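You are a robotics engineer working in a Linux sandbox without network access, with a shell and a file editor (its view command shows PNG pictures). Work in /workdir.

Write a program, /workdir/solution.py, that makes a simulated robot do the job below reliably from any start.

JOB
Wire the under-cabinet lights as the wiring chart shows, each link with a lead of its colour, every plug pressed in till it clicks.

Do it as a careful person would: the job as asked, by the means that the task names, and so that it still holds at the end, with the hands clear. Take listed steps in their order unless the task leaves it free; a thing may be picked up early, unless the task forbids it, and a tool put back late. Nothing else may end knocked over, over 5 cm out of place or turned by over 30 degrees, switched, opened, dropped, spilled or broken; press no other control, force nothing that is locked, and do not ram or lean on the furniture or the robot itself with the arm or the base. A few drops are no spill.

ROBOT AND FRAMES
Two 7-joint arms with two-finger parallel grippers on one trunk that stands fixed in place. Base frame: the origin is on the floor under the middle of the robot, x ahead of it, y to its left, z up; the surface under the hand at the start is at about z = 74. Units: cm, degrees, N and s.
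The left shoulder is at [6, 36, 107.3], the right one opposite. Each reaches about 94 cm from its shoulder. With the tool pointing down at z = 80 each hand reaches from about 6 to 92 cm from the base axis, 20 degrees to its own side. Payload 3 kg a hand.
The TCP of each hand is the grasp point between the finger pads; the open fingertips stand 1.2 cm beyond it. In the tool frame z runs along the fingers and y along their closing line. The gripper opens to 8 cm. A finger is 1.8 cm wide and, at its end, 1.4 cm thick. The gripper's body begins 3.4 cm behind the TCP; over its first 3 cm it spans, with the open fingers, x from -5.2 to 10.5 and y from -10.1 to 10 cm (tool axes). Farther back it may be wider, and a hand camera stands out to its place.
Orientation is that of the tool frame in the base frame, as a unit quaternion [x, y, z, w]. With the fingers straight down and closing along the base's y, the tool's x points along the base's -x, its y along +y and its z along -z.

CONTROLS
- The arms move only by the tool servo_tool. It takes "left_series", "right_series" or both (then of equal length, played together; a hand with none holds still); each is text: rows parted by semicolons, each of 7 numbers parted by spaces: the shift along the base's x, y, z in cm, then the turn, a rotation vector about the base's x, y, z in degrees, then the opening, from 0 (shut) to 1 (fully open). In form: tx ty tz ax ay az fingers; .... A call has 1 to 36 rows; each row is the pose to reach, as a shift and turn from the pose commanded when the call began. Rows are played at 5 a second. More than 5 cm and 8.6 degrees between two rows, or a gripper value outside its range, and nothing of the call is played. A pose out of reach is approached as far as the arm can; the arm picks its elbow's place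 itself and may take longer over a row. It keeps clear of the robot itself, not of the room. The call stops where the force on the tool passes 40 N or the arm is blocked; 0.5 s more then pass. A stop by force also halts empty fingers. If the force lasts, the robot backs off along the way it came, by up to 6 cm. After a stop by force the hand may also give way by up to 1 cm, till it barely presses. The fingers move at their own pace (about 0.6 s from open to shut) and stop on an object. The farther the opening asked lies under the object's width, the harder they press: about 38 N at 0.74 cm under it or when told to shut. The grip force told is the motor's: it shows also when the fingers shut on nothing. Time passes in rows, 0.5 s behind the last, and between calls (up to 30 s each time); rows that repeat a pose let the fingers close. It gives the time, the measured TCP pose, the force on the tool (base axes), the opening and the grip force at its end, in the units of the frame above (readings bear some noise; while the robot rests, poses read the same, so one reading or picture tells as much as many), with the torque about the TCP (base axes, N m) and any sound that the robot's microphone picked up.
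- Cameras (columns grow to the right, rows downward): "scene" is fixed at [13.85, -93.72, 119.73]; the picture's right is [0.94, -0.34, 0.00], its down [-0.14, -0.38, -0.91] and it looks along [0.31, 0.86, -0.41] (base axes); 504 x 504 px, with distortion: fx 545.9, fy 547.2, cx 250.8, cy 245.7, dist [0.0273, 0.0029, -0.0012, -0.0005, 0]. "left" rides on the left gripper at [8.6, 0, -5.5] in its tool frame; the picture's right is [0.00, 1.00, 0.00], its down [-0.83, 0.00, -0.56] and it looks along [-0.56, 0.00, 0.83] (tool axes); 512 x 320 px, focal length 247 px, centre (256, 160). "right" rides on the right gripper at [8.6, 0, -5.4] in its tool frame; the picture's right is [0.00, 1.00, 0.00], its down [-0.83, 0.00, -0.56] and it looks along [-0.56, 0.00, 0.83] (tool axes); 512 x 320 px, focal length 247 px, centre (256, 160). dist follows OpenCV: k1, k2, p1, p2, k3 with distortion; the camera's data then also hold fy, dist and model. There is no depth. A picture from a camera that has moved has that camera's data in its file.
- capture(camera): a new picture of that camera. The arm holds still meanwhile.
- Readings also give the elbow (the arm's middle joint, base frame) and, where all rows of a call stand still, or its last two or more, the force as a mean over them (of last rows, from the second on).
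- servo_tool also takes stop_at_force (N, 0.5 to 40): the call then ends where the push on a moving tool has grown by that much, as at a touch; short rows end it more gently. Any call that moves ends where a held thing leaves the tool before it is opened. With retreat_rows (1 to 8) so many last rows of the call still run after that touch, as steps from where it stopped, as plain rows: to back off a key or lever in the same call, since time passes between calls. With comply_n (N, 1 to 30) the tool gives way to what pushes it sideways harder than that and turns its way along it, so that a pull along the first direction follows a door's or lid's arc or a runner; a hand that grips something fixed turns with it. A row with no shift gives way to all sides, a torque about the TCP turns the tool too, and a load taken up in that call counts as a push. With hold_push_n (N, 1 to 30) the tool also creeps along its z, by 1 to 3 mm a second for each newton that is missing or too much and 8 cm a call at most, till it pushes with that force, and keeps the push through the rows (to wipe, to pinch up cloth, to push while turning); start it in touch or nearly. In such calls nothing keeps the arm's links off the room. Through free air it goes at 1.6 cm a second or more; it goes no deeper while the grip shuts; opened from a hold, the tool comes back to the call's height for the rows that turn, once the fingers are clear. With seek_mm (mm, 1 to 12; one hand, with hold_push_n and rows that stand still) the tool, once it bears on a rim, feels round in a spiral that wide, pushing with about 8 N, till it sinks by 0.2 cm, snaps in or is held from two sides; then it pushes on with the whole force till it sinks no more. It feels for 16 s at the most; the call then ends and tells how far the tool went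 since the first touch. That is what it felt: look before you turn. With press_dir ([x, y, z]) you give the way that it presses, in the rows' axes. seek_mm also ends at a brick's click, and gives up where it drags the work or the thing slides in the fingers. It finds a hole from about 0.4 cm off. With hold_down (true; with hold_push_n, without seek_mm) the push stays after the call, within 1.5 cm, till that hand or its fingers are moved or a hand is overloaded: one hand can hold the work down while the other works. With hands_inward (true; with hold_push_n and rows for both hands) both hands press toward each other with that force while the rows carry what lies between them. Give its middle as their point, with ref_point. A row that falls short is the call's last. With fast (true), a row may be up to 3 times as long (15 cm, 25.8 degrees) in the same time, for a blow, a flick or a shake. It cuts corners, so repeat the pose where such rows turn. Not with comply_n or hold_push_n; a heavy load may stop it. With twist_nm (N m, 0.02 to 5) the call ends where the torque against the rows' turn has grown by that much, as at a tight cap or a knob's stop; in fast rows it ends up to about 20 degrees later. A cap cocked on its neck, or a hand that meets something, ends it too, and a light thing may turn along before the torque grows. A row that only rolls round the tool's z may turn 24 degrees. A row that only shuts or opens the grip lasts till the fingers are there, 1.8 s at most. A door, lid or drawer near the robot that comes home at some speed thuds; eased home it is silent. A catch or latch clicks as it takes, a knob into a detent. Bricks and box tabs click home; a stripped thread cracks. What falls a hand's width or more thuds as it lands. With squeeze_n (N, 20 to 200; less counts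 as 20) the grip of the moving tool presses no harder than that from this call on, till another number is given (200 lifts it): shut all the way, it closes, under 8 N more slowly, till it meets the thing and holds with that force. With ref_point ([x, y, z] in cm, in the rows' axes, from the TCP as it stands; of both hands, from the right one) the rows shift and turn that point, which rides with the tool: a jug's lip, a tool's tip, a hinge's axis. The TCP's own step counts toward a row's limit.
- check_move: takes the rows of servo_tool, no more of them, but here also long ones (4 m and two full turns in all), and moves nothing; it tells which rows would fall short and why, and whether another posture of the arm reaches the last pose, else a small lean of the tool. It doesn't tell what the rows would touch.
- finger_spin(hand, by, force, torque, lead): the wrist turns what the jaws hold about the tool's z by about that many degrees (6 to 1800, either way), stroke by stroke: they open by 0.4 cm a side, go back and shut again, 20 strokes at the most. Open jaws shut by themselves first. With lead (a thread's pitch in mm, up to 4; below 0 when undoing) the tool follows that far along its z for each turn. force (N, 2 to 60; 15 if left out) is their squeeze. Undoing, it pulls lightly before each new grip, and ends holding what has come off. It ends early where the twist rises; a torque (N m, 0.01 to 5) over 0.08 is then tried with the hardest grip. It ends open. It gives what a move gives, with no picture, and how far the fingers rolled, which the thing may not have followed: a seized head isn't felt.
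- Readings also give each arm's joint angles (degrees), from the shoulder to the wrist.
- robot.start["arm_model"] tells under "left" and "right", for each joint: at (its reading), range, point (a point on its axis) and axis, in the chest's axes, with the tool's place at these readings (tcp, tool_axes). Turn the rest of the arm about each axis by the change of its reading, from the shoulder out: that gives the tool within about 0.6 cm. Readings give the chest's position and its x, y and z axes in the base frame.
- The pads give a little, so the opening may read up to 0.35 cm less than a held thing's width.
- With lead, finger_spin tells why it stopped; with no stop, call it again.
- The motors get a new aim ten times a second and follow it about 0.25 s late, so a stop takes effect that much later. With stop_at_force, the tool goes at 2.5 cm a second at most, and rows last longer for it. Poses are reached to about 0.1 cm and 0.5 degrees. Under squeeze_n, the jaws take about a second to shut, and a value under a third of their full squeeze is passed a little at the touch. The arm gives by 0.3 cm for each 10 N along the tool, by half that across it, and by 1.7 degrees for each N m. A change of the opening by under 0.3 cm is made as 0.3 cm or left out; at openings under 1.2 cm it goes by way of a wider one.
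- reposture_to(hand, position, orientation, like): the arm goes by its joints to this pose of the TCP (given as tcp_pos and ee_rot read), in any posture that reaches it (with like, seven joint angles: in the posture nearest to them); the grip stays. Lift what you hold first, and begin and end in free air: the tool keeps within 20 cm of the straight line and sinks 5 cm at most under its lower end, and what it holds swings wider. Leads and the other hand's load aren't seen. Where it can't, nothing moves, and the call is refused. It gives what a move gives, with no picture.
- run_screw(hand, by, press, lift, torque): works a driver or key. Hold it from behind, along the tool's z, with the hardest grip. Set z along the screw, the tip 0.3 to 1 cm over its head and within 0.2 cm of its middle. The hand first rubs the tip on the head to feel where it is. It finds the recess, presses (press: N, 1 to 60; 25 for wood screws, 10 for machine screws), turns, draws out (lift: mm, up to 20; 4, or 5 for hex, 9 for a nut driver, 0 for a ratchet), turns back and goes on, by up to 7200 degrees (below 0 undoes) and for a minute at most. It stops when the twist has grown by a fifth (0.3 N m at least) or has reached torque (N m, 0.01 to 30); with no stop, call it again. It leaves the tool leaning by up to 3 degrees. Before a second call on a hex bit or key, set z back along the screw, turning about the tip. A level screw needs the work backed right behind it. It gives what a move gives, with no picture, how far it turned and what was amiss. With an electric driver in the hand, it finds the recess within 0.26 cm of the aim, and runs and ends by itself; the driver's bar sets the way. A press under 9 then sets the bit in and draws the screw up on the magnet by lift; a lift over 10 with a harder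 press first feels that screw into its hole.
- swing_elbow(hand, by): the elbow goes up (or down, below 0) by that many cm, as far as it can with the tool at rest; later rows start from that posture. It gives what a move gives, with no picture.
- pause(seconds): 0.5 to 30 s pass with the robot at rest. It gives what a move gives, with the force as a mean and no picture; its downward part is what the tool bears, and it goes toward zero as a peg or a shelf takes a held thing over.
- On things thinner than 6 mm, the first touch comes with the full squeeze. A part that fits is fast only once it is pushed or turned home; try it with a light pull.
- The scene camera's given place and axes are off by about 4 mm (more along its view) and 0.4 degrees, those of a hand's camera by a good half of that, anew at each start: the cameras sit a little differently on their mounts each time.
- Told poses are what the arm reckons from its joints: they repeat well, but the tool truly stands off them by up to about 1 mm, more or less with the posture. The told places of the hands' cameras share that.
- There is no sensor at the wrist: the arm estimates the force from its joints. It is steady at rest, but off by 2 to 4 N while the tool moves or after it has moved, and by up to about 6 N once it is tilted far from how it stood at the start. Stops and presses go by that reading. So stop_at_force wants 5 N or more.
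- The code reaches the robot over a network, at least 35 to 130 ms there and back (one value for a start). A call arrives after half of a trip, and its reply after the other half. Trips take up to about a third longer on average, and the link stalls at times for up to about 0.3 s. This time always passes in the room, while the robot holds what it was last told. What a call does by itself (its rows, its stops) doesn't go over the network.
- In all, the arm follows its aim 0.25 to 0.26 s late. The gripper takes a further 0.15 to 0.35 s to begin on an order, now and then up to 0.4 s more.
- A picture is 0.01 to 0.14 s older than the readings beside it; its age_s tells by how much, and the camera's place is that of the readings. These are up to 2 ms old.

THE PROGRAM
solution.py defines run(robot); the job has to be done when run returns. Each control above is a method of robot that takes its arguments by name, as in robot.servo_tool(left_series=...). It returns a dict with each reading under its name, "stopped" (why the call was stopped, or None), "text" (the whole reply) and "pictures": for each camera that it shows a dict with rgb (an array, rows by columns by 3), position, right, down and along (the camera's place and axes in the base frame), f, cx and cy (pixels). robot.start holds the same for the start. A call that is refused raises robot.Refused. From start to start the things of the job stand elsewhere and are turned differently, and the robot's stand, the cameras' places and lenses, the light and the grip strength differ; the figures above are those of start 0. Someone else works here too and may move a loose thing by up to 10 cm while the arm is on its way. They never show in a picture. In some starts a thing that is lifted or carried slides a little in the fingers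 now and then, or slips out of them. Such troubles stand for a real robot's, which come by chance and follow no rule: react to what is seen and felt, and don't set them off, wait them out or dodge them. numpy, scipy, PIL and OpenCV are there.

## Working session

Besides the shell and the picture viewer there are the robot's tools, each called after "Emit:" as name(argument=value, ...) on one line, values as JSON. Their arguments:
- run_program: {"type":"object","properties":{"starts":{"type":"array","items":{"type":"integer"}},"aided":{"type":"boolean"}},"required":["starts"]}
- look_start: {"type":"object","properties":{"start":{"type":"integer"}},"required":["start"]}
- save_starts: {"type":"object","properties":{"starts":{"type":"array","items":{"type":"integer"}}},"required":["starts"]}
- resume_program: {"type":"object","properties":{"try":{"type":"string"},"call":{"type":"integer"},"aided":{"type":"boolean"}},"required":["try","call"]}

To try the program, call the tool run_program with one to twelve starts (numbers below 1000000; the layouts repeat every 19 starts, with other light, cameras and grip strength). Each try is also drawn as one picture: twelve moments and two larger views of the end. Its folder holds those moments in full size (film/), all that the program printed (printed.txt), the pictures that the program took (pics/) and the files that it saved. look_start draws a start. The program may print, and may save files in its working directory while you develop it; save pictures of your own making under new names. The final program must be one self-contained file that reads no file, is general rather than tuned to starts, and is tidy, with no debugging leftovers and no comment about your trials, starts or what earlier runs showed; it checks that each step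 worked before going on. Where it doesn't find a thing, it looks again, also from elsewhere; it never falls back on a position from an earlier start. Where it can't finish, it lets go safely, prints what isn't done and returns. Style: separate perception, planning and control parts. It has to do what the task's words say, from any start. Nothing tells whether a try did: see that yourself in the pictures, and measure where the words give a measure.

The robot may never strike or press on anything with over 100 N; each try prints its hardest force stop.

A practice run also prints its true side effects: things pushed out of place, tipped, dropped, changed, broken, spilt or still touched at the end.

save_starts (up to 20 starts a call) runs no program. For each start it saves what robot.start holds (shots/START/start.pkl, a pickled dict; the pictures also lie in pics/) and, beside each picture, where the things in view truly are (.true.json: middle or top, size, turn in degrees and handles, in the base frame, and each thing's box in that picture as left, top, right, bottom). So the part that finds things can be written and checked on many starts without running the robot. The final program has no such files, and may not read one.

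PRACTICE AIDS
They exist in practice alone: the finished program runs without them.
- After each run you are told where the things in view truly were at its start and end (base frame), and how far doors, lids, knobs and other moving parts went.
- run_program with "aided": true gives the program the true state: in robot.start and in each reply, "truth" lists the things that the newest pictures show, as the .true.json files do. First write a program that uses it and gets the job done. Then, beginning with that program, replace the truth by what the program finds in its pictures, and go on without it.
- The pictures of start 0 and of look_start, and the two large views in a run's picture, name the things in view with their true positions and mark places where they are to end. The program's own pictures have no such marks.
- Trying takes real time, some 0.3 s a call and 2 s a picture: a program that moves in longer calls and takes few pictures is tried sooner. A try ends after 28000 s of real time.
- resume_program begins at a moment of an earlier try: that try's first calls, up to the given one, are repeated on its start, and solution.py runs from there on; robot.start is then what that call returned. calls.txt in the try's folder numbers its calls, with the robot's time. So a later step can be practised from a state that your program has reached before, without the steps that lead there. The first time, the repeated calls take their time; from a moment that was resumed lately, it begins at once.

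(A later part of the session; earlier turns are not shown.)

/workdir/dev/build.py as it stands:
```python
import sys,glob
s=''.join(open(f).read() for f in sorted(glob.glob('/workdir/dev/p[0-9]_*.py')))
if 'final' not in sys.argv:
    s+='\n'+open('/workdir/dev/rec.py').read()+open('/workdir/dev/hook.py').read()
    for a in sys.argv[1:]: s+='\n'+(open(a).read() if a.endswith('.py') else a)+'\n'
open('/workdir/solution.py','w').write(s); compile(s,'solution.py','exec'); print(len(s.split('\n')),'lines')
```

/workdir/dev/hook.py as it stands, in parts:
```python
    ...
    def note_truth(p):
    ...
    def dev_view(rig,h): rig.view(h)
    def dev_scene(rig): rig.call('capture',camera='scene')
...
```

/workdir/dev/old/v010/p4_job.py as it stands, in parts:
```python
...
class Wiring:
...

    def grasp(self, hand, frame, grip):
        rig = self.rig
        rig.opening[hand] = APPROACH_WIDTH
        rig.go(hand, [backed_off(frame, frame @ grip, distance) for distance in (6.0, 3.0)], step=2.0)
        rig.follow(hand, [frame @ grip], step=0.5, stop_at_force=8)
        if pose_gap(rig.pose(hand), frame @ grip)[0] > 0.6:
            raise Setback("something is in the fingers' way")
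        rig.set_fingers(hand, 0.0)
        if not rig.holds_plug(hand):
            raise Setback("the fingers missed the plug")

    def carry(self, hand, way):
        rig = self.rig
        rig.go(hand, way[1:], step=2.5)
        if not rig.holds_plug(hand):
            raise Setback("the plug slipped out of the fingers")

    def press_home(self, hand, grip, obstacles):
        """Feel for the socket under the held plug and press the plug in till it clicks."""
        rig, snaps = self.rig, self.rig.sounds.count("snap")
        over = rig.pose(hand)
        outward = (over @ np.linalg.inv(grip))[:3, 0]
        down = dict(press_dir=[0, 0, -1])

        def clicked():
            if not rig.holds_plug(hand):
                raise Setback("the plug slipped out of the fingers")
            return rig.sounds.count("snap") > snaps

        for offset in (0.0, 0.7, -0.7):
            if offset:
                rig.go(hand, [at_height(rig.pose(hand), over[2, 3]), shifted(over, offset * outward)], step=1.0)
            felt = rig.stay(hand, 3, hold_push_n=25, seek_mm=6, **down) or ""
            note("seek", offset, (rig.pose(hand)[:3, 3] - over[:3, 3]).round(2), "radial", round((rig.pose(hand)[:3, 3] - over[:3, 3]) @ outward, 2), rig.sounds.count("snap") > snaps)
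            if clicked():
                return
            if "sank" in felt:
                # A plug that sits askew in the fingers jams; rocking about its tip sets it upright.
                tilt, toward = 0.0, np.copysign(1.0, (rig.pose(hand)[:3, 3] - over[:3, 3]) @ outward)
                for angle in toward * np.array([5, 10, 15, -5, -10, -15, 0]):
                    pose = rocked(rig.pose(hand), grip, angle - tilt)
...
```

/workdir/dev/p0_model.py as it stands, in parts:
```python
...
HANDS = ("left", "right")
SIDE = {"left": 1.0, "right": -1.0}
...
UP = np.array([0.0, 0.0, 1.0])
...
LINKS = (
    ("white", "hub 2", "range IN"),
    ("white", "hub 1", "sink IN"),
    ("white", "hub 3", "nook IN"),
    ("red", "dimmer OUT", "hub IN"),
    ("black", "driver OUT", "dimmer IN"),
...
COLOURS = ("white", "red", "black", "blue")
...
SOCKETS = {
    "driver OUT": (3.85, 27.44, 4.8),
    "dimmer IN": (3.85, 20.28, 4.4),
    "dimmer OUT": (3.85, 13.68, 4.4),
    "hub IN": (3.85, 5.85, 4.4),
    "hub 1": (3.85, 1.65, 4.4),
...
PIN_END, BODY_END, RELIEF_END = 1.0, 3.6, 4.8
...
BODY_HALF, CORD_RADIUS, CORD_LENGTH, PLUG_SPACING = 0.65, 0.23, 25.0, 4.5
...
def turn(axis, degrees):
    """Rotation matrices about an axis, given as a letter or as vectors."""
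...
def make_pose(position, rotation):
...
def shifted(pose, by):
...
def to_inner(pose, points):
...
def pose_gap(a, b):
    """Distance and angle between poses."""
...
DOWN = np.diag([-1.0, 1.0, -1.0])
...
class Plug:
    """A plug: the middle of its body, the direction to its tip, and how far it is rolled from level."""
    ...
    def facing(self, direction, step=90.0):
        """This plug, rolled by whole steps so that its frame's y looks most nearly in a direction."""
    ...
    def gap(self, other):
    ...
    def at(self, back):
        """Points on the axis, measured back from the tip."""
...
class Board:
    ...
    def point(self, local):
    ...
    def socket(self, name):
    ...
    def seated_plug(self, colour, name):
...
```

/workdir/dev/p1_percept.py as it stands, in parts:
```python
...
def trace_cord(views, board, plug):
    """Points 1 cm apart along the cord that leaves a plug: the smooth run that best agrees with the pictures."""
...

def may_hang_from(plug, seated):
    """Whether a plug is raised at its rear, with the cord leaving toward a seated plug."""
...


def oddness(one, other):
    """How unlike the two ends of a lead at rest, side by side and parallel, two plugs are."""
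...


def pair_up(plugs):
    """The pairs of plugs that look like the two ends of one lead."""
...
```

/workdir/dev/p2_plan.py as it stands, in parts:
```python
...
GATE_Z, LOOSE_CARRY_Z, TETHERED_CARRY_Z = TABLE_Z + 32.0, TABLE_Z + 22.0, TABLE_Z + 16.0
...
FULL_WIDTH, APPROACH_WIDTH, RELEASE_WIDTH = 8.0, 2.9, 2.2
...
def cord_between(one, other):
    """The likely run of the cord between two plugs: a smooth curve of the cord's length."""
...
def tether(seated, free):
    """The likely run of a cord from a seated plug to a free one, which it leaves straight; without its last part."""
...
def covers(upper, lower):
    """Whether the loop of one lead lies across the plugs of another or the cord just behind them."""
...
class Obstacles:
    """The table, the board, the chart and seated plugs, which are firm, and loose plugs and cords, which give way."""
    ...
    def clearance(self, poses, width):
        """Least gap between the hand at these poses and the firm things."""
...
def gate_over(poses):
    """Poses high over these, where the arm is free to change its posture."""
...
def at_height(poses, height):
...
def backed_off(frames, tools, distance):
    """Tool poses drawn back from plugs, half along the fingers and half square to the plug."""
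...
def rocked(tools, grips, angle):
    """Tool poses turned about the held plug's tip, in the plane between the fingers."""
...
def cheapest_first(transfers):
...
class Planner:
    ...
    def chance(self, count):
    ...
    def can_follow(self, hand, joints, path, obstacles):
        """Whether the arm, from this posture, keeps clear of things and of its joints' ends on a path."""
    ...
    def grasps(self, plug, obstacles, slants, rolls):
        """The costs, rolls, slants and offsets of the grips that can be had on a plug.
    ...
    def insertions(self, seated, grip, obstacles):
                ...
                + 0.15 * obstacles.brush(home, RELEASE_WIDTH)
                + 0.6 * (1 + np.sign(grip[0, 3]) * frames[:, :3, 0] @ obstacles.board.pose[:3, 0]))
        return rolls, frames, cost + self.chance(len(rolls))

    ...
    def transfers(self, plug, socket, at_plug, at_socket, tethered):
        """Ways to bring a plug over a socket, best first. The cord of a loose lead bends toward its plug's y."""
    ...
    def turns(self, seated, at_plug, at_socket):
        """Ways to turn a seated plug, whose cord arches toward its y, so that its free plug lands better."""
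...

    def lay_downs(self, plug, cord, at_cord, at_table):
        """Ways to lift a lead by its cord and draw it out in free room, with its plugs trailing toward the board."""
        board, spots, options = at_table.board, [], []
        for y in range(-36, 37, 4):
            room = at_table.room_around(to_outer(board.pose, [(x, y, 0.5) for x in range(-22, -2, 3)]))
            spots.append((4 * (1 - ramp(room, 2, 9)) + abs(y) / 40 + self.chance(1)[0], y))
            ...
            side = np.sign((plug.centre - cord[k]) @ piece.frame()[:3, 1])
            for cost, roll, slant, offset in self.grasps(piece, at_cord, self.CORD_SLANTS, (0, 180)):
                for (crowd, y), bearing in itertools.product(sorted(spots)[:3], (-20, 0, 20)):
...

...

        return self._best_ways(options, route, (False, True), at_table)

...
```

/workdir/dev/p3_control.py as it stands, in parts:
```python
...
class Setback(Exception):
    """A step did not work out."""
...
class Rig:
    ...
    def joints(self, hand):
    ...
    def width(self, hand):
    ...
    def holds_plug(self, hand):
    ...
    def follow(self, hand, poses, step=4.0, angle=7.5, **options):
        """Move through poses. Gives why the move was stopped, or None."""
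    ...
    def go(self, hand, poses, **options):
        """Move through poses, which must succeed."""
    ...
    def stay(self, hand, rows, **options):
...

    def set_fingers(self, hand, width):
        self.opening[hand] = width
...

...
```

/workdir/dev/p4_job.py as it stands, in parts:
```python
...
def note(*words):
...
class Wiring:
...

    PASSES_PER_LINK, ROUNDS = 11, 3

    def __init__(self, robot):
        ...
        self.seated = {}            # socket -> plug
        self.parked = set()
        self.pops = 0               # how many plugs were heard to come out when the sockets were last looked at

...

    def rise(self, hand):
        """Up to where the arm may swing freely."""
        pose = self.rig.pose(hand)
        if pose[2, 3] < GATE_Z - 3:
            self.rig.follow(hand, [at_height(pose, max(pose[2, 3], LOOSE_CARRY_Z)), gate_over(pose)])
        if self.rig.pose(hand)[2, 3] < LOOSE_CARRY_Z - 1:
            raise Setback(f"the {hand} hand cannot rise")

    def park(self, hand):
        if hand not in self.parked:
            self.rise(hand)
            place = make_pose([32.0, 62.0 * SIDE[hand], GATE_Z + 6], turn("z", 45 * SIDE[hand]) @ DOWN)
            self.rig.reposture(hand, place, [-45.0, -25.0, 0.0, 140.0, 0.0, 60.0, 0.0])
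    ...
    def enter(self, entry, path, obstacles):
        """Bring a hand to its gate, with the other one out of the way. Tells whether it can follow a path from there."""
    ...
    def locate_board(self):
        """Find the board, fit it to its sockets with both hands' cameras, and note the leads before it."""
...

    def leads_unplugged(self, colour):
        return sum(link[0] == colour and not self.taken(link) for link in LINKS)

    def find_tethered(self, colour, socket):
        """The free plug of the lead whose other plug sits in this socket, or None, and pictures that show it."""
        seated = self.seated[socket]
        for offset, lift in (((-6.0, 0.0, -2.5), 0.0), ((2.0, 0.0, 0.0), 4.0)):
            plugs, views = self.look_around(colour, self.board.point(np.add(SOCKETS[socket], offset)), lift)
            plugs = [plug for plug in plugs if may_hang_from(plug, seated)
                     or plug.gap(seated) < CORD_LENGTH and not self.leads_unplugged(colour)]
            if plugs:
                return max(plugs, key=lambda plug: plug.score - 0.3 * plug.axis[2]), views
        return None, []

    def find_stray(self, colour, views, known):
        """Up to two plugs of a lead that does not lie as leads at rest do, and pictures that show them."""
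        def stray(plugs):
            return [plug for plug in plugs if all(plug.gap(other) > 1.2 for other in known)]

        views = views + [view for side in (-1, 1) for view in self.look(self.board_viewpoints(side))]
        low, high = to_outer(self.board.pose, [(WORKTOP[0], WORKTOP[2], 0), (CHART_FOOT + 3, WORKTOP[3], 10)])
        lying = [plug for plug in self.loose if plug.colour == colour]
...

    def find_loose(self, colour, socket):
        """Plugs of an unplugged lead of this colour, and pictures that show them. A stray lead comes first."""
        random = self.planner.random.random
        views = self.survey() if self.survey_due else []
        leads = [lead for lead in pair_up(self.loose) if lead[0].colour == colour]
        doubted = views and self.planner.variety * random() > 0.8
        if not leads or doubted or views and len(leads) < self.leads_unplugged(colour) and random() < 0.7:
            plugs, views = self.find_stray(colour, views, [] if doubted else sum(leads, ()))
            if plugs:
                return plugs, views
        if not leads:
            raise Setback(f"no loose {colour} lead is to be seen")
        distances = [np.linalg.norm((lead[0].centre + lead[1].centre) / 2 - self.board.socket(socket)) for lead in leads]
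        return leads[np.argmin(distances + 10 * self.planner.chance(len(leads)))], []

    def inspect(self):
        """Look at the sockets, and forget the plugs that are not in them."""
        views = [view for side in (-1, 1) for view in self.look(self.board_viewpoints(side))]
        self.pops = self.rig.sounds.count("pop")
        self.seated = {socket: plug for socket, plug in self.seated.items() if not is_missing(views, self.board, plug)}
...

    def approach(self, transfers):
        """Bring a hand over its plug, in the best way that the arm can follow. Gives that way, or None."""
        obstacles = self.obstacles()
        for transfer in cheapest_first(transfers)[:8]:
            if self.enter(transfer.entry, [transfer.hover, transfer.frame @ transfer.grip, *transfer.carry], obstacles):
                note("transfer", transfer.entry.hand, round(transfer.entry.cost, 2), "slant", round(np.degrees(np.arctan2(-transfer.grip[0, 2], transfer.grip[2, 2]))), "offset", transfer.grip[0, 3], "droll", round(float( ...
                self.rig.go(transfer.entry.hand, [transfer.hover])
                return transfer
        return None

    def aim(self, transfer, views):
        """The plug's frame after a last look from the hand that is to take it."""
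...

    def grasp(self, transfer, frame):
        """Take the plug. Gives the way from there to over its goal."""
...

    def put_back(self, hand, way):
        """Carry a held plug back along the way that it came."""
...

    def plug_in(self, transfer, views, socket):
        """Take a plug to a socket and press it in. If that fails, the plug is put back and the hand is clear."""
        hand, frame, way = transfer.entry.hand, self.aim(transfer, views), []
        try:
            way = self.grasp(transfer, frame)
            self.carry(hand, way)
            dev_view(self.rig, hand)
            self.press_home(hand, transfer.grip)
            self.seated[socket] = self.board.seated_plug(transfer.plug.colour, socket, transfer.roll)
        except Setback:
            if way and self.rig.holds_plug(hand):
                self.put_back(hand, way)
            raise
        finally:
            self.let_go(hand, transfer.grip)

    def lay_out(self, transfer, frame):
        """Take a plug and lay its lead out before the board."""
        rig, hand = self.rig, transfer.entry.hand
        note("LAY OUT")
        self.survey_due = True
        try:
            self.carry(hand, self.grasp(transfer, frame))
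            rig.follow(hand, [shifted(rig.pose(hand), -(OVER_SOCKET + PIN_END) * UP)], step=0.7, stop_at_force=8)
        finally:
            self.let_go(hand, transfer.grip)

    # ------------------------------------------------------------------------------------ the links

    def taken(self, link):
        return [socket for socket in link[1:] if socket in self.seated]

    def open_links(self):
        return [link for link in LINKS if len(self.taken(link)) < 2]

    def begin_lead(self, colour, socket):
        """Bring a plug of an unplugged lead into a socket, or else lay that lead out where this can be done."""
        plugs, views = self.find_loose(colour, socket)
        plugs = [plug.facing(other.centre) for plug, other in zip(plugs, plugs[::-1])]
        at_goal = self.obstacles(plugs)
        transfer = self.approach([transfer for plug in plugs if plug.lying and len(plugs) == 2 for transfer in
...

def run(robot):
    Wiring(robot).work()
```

```bash
cd /workdir && python - <<'E'
p='dev/p3_control.py'; s=open(p).read()
s=s.replace('''    def set_fingers(self''','''    def seek(self, hand):
        """Feel downward for a hole and press into it. Tells whether the tool sank in."""
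        felt = self.stay(hand, 3, hold_push_n=25, seek_mm=6, press_dir=[0, 0, -1]) or ""
        went = re.search(r"first touch: \\[[^]]*, (\\S+)\\]", self.readings["text"])
        return "sank" in felt or bool(went) and float(went[1]) < -0.25

    def set_fingers(self''')
open(p,'w').write(s)

p='dev/p4_job.py'; s=open(p).read()
s=s.replace("    PASSES_PER_LINK, ROUNDS = 11, 3\n","    STEPS, PATIENCE = 60, 12        # at most so many steps in all, and so many in vain for one plug\n")
s=s.replace('''        self.parked = set()
''','''        self.failures = dict.fromkeys(COLOURS, 0)       # steps since a plug of each colour last went in
        self.parked = set()
''')
old=s[s.index("    def rise(self"):s.index("    def park(self")]
new='''    def rise(self, hand):
        """Up to where the arm may swing freely; where the straight way is barred, toward the hand's own side."""
        for share in (0.0, 0.4, 0.8):
            pose = self.rig.pose(hand)
            pose[:2, 3] += share * ([48.0, 15.0 * SIDE[hand]] - pose[:2, 3])
            if pose[2, 3] < GATE_Z - 3:
                self.rig.follow(hand, [at_height(pose, max(pose[2, 3], LOOSE_CARRY_Z)), gate_over(pose)])
            if self.rig.pose(hand)[2, 3] > LOOSE_CARRY_Z - 1:
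                return
        raise Setback(f"the {hand} hand cannot rise")

'''
s=s.replace(old,new)

old=s[s.index("    def leads_unplugged"):s.index("    def find_stray")]
new='''    def leads_unplugged(self, colour):
        return sum(link[0] == colour and not self.taken(link) for link in LINKS)

    def resting_leads(self, colour):
        """The loose leads of a colour, each with the number of others that lie on it."""
        leads = pair_up(self.loose)
        return [(lead, sum(covers(other, lead) for other in leads)) for lead in leads if lead[0].colour == colour]

    def find_tethered(self, colour, socket):
        """The free plug of the lead whose other plug sits in this socket, or None, and pictures that show it."""
        seated, alone = self.seated[socket], not self.leads_unplugged(colour)
        for offset, lift in (((-6.0, 0.0, -2.5), 0.0), ((2.0, 0.0, 0.0), 4.0)):
            plugs, views = self.look_around(colour, self.board.point(np.add(SOCKETS[socket], offset)), lift)
            paired = sum((lead for lead in pair_up(plugs) if oddness(*lead) < 3), ())
            plugs = [plug for plug in plugs if alone and plug.gap(seated) < CORD_LENGTH or points_from(plug, seated)
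                     and (plug.axis[2] < -0.2 or self.failures[colour] > 1 and plug not in paired)]
            if plugs:
                return max(plugs, key=lambda plug: plug.score - 0.3 * plug.axis[2]), views
        return None, []

'''
s=s.replace(old,new)

old=s[s.index("    def find_loose(self"):s.index("    def inspect(self")]
new='''    def find_loose(self, colour, socket):
        """Plugs of an unplugged lead, each facing the way its cord bends, and pictures of them. A stray comes first."""
        random = self.planner.random.random
        views = self.survey() if self.survey_due or not self.resting_leads(colour) else []
        leads = self.resting_leads(colour)
        doubted = views and self.planner.variety * random() > 0.8
        if not leads or doubted or views and len(leads) < self.leads_unplugged(colour) and random() < 0.7:
            plugs, views = self.find_stray(colour, views, [] if doubted else [plug for lead, _ in leads for plug in lead])
            cords = [trace_cord(views, self.board, plug) for plug in plugs]
            if plugs:
                return [plug.facing(cord[15] - cord[4]) for plug, cord in zip(plugs, cords)], views
        if not leads:
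            raise Setback(f"no loose {colour} lead is to be seen")
        costs = [np.linalg.norm((lead[0].centre + lead[1].centre) / 2 - self.board.socket(socket)) / 30 + 2 * covered
                 for lead, covered in leads]
        (one, other), _ = leads[np.argmin(costs + 2 * self.planner.chance(len(leads)))]
        return [one.facing(other.centre - one.centre), other.facing(one.centre - other.centre)], []

'''
s=s.replace(old,new)

old=s[s.index("    def approach(self"):s.index("    def aim(self")]
new='''    def approach(self, transfers):
        """Bring a hand over its plug, in the best way that the arm can follow. Gives that way, or None."""
        obstacles = self.obstacles()
        for transfer in cheapest_first(transfers)[:8]:
            if self.enter(transfer.entry, [transfer.hover, transfer.frame @ transfer.grip, *transfer.carry], obstacles):
                note("transfer", transfer.entry.hand, round(transfer.entry.cost, 2), "slant", round(np.degrees(np.arctan2(-transfer.grip[0, 2], transfer.grip[2, 2]))), "offset", transfer.grip[0, 3], "droll", round(float(np.degrees(np.arccos(np.clip(transfer.frame[:3, 1] @ transfer.plug.frame()[:3, 1], -1, 1))))), "grasp z", transfer.hover[:3, 2].round(2), "end z", transfer.carry[-1][:3, 2].round(2), len(transfers), "goal y", transfer.goal.frame()[:3, 1].round(2))
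                self.rig.go(transfer.entry.hand, [transfer.hover])
                return transfer
        return None

'''
s=s.replace(old,new)

old=s[s.index("    def grasp(self"):s.index("    def put_back(self")]
new='''    def grasp(self, hand, frame, grip):
        """Shut the fingers on what lies in this frame."""
        rig, tool = self.rig, frame @ grip
        rig.opening[hand] = APPROACH_WIDTH
        rig.go(hand, [backed_off(frame, tool, distance) for distance in (6.0, 3.0)], step=2.0)
        rig.follow(hand, [tool], step=0.5, stop_at_force=8)
        if pose_gap(rig.pose(hand), tool)[0] > 0.6:
            raise Setback("something is in the fingers' way")
        rig.set_fingers(hand, 0.0)

    def check_hold(self, hand):
        if not self.rig.holds_plug(hand):
            raise Setback("the fingers hold no plug")

    def press_home(self, hand, grip):
        """Feel for the socket under the held plug and press the plug in till it clicks."""
        rig, snaps, obstacles = self.rig, self.rig.sounds.count("snap"), self.obstacles()
        over = rig.pose(hand)
        outward = (over @ np.linalg.inv(grip))[:3, 0]

        def clicked():
            self.check_hold(hand)
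            return rig.sounds.count("snap") > snaps

        self.check_hold(hand)
        for offset in (0.0, 0.7, -0.7):
            if offset:
                rig.go(hand, [at_height(rig.pose(hand), over[2, 3]), shifted(over, offset * outward)], step=1.0)
            sank = rig.seek(hand)
            note("seek", offset, (rig.pose(hand)[:3, 3] - over[:3, 3]).round(2), "radial", round((rig.pose(hand)[:3, 3] - over[:3, 3]) @ outward, 2), "w", rig.width(hand), sank, rig.sounds.count("snap") > snaps)
            if clicked():
                return
            # A plug that sits askew in the fingers jams; rocking about its tip sets it upright.
            tilt, toward = 0.0, np.copysign(1.0, (rig.pose(hand)[:3, 3] - over[:3, 3]) @ outward)
            for angle in toward * np.array([0, 5, 10, 15, -5, -10, -15, 0] * sank):
                pose = rocked(rig.pose(hand), grip, angle - tilt)
                if (self.planner.can_follow(hand, rig.joints(hand), [rig.pose(hand), pose], obstacles)
                        and (angle == 0 or obstacles.clearance(pose, rig.width(hand)) > -0.1)):
                    rig.follow(hand, [pose] * 5, angle=2.0, hold_push_n=25 if angle else 30, press_dir=[0, 0, -1])
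                    tilt = angle
                    note("rock", angle, rig.sounds.count("snap") > snaps)
                    if clicked():
                        return
        raise Setback("the plug does not go home")

'''
s=s.replace(old,new)

old=s[s.index("    def plug_in(self"):s.index("def run(robot)")]
new='''    def plug_in(self, transfer, views, socket):
        """Take a plug to a socket and press it in. If that fails, the plug is put back and the hand is clear."""
        rig, hand, frame, way = self.rig, transfer.entry.hand, self.aim(transfer, views), []
        try:
            self.grasp(hand, frame, transfer.grip)
            self.check_hold(hand)
            self.loose = [plug for plug in self.loose if plug.gap(transfer.plug) > 1.2]
            way = [rig.pose(hand), shifted(rig.pose(hand), 2.0 * UP), *transfer.carry[1:]]
            rig.go(hand, way[1:], step=2.5)
            dev_view(self.rig, hand)
            self.press_home(hand, transfer.grip)
            self.seated[socket] = transfer.goal
        except Setback:
            if way and rig.holds_plug(hand):
                self.put_back(hand, way)
            raise
        finally:
            self.let_go(hand, transfer.grip)

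    # ------------------------------------------------------------------------------------ mending a bad lie

    def lay_out(self, plug):
        """Lift a loose lead by its cord and draw it out in free room before the board."""
        self.survey_due = True
        _, views = self.look_around(plug.colour, plug.at(RELIEF_END + 4) * [1, 1, 0] + plug.centre[2] * UP, 3.0)
        cord = trace_cord(views, self.board, plug)
        note("LAY OUT", to_inner(self.board.pose, cord[::4]).round(1).tolist())
        own = [other for other in self.loose if other.colour == plug.colour and other.gap(plug) < 8]
        obstacles = self.obstacles(own)
        transfer = self.approach(self.planner.lay_downs(plug, cord, obstacles))
        if not transfer:
            raise Setback("no way is found to take the lead")
        hand = transfer.entry.hand
        try:
            self.grasp(hand, shifted(transfer.frame, -0.4 * UP), transfer.grip)
            self.rig.go(hand, transfer.carry, step=2.0)
        finally:
            self.let_go(hand, transfer.grip)

    def turn_lead(self, socket, free):
        """Turn a lead's only seated plug in its socket, which swings the cord and the free plug round."""
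        seated = self.seated[socket]
        if free:
            seated = seated.facing(free.centre - seated.centre, step=1.0)
        beside = Plug(seated.colour, seated.centre + 7 * seated.frame()[:3, 1] - 4 * UP, seated.axis)
        own = [seated, free or beside]
        note("TURN", seated.frame()[:3, 1].round(2))
        transfer = self.approach(self.planner.turns(seated, self.obstacles(own, [cord_between(seated, beside)[3:]]),
                                                    self.obstacles(own)))
        if not transfer:
            raise Setback("no way is found to take the lead")
        hand = transfer.entry.hand
        try:
            self.grasp(hand, transfer.frame, transfer.grip)
            self.check_hold(hand)
            self.rig.follow(hand, transfer.carry, angle=3.0, stop_at_force=20)
            self.seated[socket] = transfer.goal
        finally:
            self.let_go(hand, transfer.grip)

    # ------------------------------------------------------------------------------------ the links

    def taken(self, link):
        return [socket for socket in link[1:] if socket in self.seated]

    def open_links(self):
        return [link for link in LINKS if len(self.taken(link)) < 2]

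    def begin_link(self, colour, socket):
        """Bring a plug of an unplugged lead into a socket, or else lay that lead out where this can be done."""
        plugs, views = self.find_loose(colour, socket)
        transfer = self.failures[colour] % 4 != 3 and self.approach(
            [transfer for plug in plugs for transfer in
             self.planner.transfers(plug, socket, self.obstacles([plug]), self.obstacles(plugs), False)])
        if transfer:
            self.plug_in(transfer, views, socket)
            self.loose = [plug for plug in self.loose if all(plug.gap(taken) > 1.2 for taken in plugs)]
        else:
            self.lay_out(plugs[0])

    def finish_link(self, colour, taken, empty):
        """Bring the free plug of a half-done link into its socket, or else swing it to where this can be done."""
        plug, views = self.find_tethered(colour, taken)
        plug and note_truth(plug)
        transfer = plug and self.failures[colour] % 4 != 3 and self.approach(self.planner.transfers(
            plug, empty, self.obstacles([plug], [tether(self.seated[taken], plug)]), self.obstacles([plug]), True))
        if transfer:
            self.plug_in(transfer, views, empty)
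        else:
            self.turn_lead(taken, plug)

    def next_link(self):
        """The link to work on. A half-done one comes first, so that the plugs of like leads are not mixed up."""
        def urgency(link):
            covered = min((covered for _, covered in self.resting_leads(link[0])), default=1)
            return 2 * self.failures[link[0]] // self.PATIENCE, not self.taken(link), covered

        return min((link for link in self.open_links() if self.failures[link[0]] < self.PATIENCE), key=urgency, default=None)

    def advance(self, link):
        """Do the next step of a link. Each failure varies the next plan more."""
        colour, taken, before = link[0], self.taken(link), len(self.seated)
        self.planner.variety = min(0.4 * self.failures[colour], 2.0)
        note("=====", link, self.failures[colour])
        try:
            if taken:
                self.finish_link(colour, taken[0], link[2] if taken[0] == link[1] else link[1])
            else:
                self.begin_link(colour, link[1])
        except Setback as setback:
            self.survey_due = True
            note("SETBACK", setback)
            dev_scene(self.rig)
        self.failures[colour] = 0 if len(self.seated) > before else self.failures[colour] + 1

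    def work(self):
        try:
            self.locate_board()
            for _ in range(self.STEPS):
                if self.rig.sounds.count("pop") > self.pops or not self.next_link():
                    self.inspect()
                if not self.next_link():
                    break
                self.advance(self.next_link())
        except Setback as setback:
            print(setback)
        for hand in HANDS:
            try:
                self.park(hand)
            except Setback as setback:
                print(setback)
        for colour, first, second in self.open_links():
            print(f"Not done: the {colour} link between {first} and {second}.")


'''
s=s.replace(old,new)
open(p,'w').write(s)

p='dev/p1_percept.py'; s=open(p).read()
old=s[s.index("def may_hang_from"):s.index("def oddness")]
new='''def points_from(plug, seated):
    """Whether the cord leaves a plug in such a way that it can reach a seated one."""
    return np.linalg.norm(plug.at(RELIEF_END + 8) - seated.at(RELIEF_END)) < 15


'''
s=s.replace(old,new); open(p,'w').write(s)
p='dev/p2_plan.py'; s=open(p).read()
s=s.replace("def lay_downs(self, plug, cord, at_cord, at_table):","def lay_downs(self, plug, cord, obstacles):").replace("at_table.board","obstacles.board").replace("at_table.room_around","obstacles.room_around").replace("self.grasps(piece, at_cord,","self.grasps(piece, obstacles,").replace("(False, True), at_table)","(False, True), obstacles)")
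open(p,'w').write(s)
E
grep -n "at_table\|may_hang" dev/p*.py
cat > tmp/t29.py <<'E'
exec(open('/workdir/tmp/t28.py').read().split("if __name__")[0])
ob=Obstacles(b)
def show(tag,T,t):
    x=T[0] if T else None
    print(tag,len(T),'%.1fs'%(time.time()-t),*([x.entry.hand,'%.2f'%x.entry.cost,'slant %.0f'%np.degrees(np.arctan2(-x.grip[0, 2], x.grip[2, 2])),x.grip[0,3],'end z',x.carry[-1][:3,2],'goal y',x.goal.frame()[:3,1],'goal',x.goal.centre] if T else []),flush=True)
for y,yaw in ((-30,0),(-10,40),(20,-60),(35,170)):
    ax=turn('z',yaw)@[1,0,0]; c=b.point((-10,y,.65)); l=np.cross(UP,ax)
    p=Plug('white',c,ax); q=Plug('white',c+4.5*l,ax)
    t=time.time(); show('loose',pl.transfers(p.facing(l),'hub 2',Obstacles(b,[],[q]),ob,False),t)
    cord=cord_between(p,q)[:21].copy(); cord[:,2]=74.23
    t=time.time(); show('lay',pl.lay_downs(p,cord,ob),t)
for sock in ('hub 2','corner IN','driver OUT'):
  for d in ([0,1,0],[1,0,0],[-.5,-.86,0],[-1,0,0]):
    A=b.seated_plug('white',sock).facing(np.array(d,float),1.)
    bes=Plug('white',A.centre+7*A.frame()[:3,1]-4*UP,A.axis)
    t=time.time(); show('turn %s %s'%(sock,d),pl.turns(A,Obstacles(b,[],[],[cord_between(A,bes)[3:]]),ob),t)
print(ob.clearance(make_pose([50,0,80],DOWN),1.3))
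E
python tmp/t29.py
```

```text
loose 15 2.2s left 2.71 slant 40 0.93 end z [-0.22 -0.6  -0.77] goal y [-0.94  0.34  0.  ] goal [61.85 -2.52 79.7 ]
lay 47 2.0s left 1.12 slant 90 0.93 end z [ 0.  0. -1.] goal y [-1.  0.  0.] goal [37.   0.8 75. ]
loose 21 2.4s left 1.93 slant 40 0.93 end z [ 0.32 -0.56 -0.77] goal y [-0.87 -0.5   0.  ] goal [61.85 -2.52 79.7 ]
lay 84 2.7s left 1.05 slant 90 0.93 end z [ 0.  0. -1.] goal y [-1.  0.  0.] goal [37.   0.8 75. ]
loose 29 2.5s right 3.15 slant 55 0.93 end z [ 0.53 -0.63 -0.57] goal y [-0.77 -0.64  0.  ] goal [61.85 -2.52 79.7 ]
lay 40 2.1s left 1.14 slant 90 0.93 end z [ 0.  0. -1.] goal y [-1.  0.  0.] goal [37.   0.8 75. ]
loose 8 5.5s left 3.30 slant 55 0.93 end z [ 0.53 -0.63 -0.57] goal y [-0.77 -0.64  0.  ] goal [61.85 -2.52 79.7 ]
lay 0 0.1s
turn hub 2 [0, 1, 0] 29 0.8s left 1.87 slant 42 0.93 end z [ 0.33  0.58 -0.74] goal y [-0.87  0.5   0.  ] goal [61.85 -2.52 79.7 ]
turn hub 2 [1, 0, 0] 24 0.8s right 21.12 slant 42 0.93 end z [ 0.33 -0.58 -0.74] goal y [ 0.5  -0.87  0.  ] goal [61.85 -2.52 79.7 ]
turn hub 2 [-0.5, -0.86, 0] 27 0.7s right 1.57 slant 42 0.93 end z [ 0.38 -0.55 -0.74] goal y [-0.82 -0.57  0.  ] goal [61.85 -2.52 79.7 ]
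turn hub 2 [-1, 0, 0] 18 0.7s left 2.04 slant 34 0.93 end z [-0.24 -0.51 -0.83] goal y [-0.91  0.42  0.  ] goal [61.85 -2.52 79.7 ]
turn corner IN [0, 1, 0] 12 0.7s right 2.16 slant 42 0.55 end z [-0.17  0.65 -0.74] goal y [-0.87  0.5   0.  ] goal [ 61.85 -29.12  79.1 ]
turn corner IN [1, 0, 0] 11 0.7s right 21.07 slant 42 0.93 end z [ 0.33  0.58 -0.74] goal y [0.5  0.87 0.  ] goal [ 61.85 -29.12  79.1 ]
turn corner IN [-0.5, -0.86, 0] 11 0.8s right 1.59 slant 42 0.93 end z [ 0.38 -0.55 -0.74] goal y [-0.82 -0.57  0.  ] goal [ 61.85 -29.12  79.1 ]
turn corner IN [-1, 0, 0] 12 0.8s right 1.59 slant 42 0.93 end z [ 0.43  0.51 -0.74] goal y [-0.77  0.64  0.  ] goal [ 61.85 -29.12  79.1 ]
turn driver OUT [0, 1, 0] 14 0.8s right 2.37 slant 42 0.93 end z [ 0.51  0.43 -0.74] goal y [-0.64  0.77  0.  ] goal [61.85 27.44 80.1 ]
turn driver OUT [1, 0, 0] 14 0.8s left 21.41 slant 50 0.93 end z [ 0.38 -0.66 -0.64] goal y [ 0.5  -0.87  0.  ] goal [61.85 27.44 80.1 ]
turn driver OUT [-0.5, -0.86, 0] 13 0.7s left 1.46 slant 50 0.93 end z [ 0.44 -0.63 -0.64] goal y [-0.82 -0.57  0.  ] goal [61.85 27.44 80.1 ]
turn driver OUT [-1, 0, 0] 22 0.8s left 1.70 slant 42 0.93 end z [-0.43 -0.51 -0.74] goal y [-0.77  0.64  0.  ] goal [61.85 27.44 80.1 ]
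4.800000190734863
```

```bash
cd /workdir && python dev/build.py
```

```text
1676 lines
```

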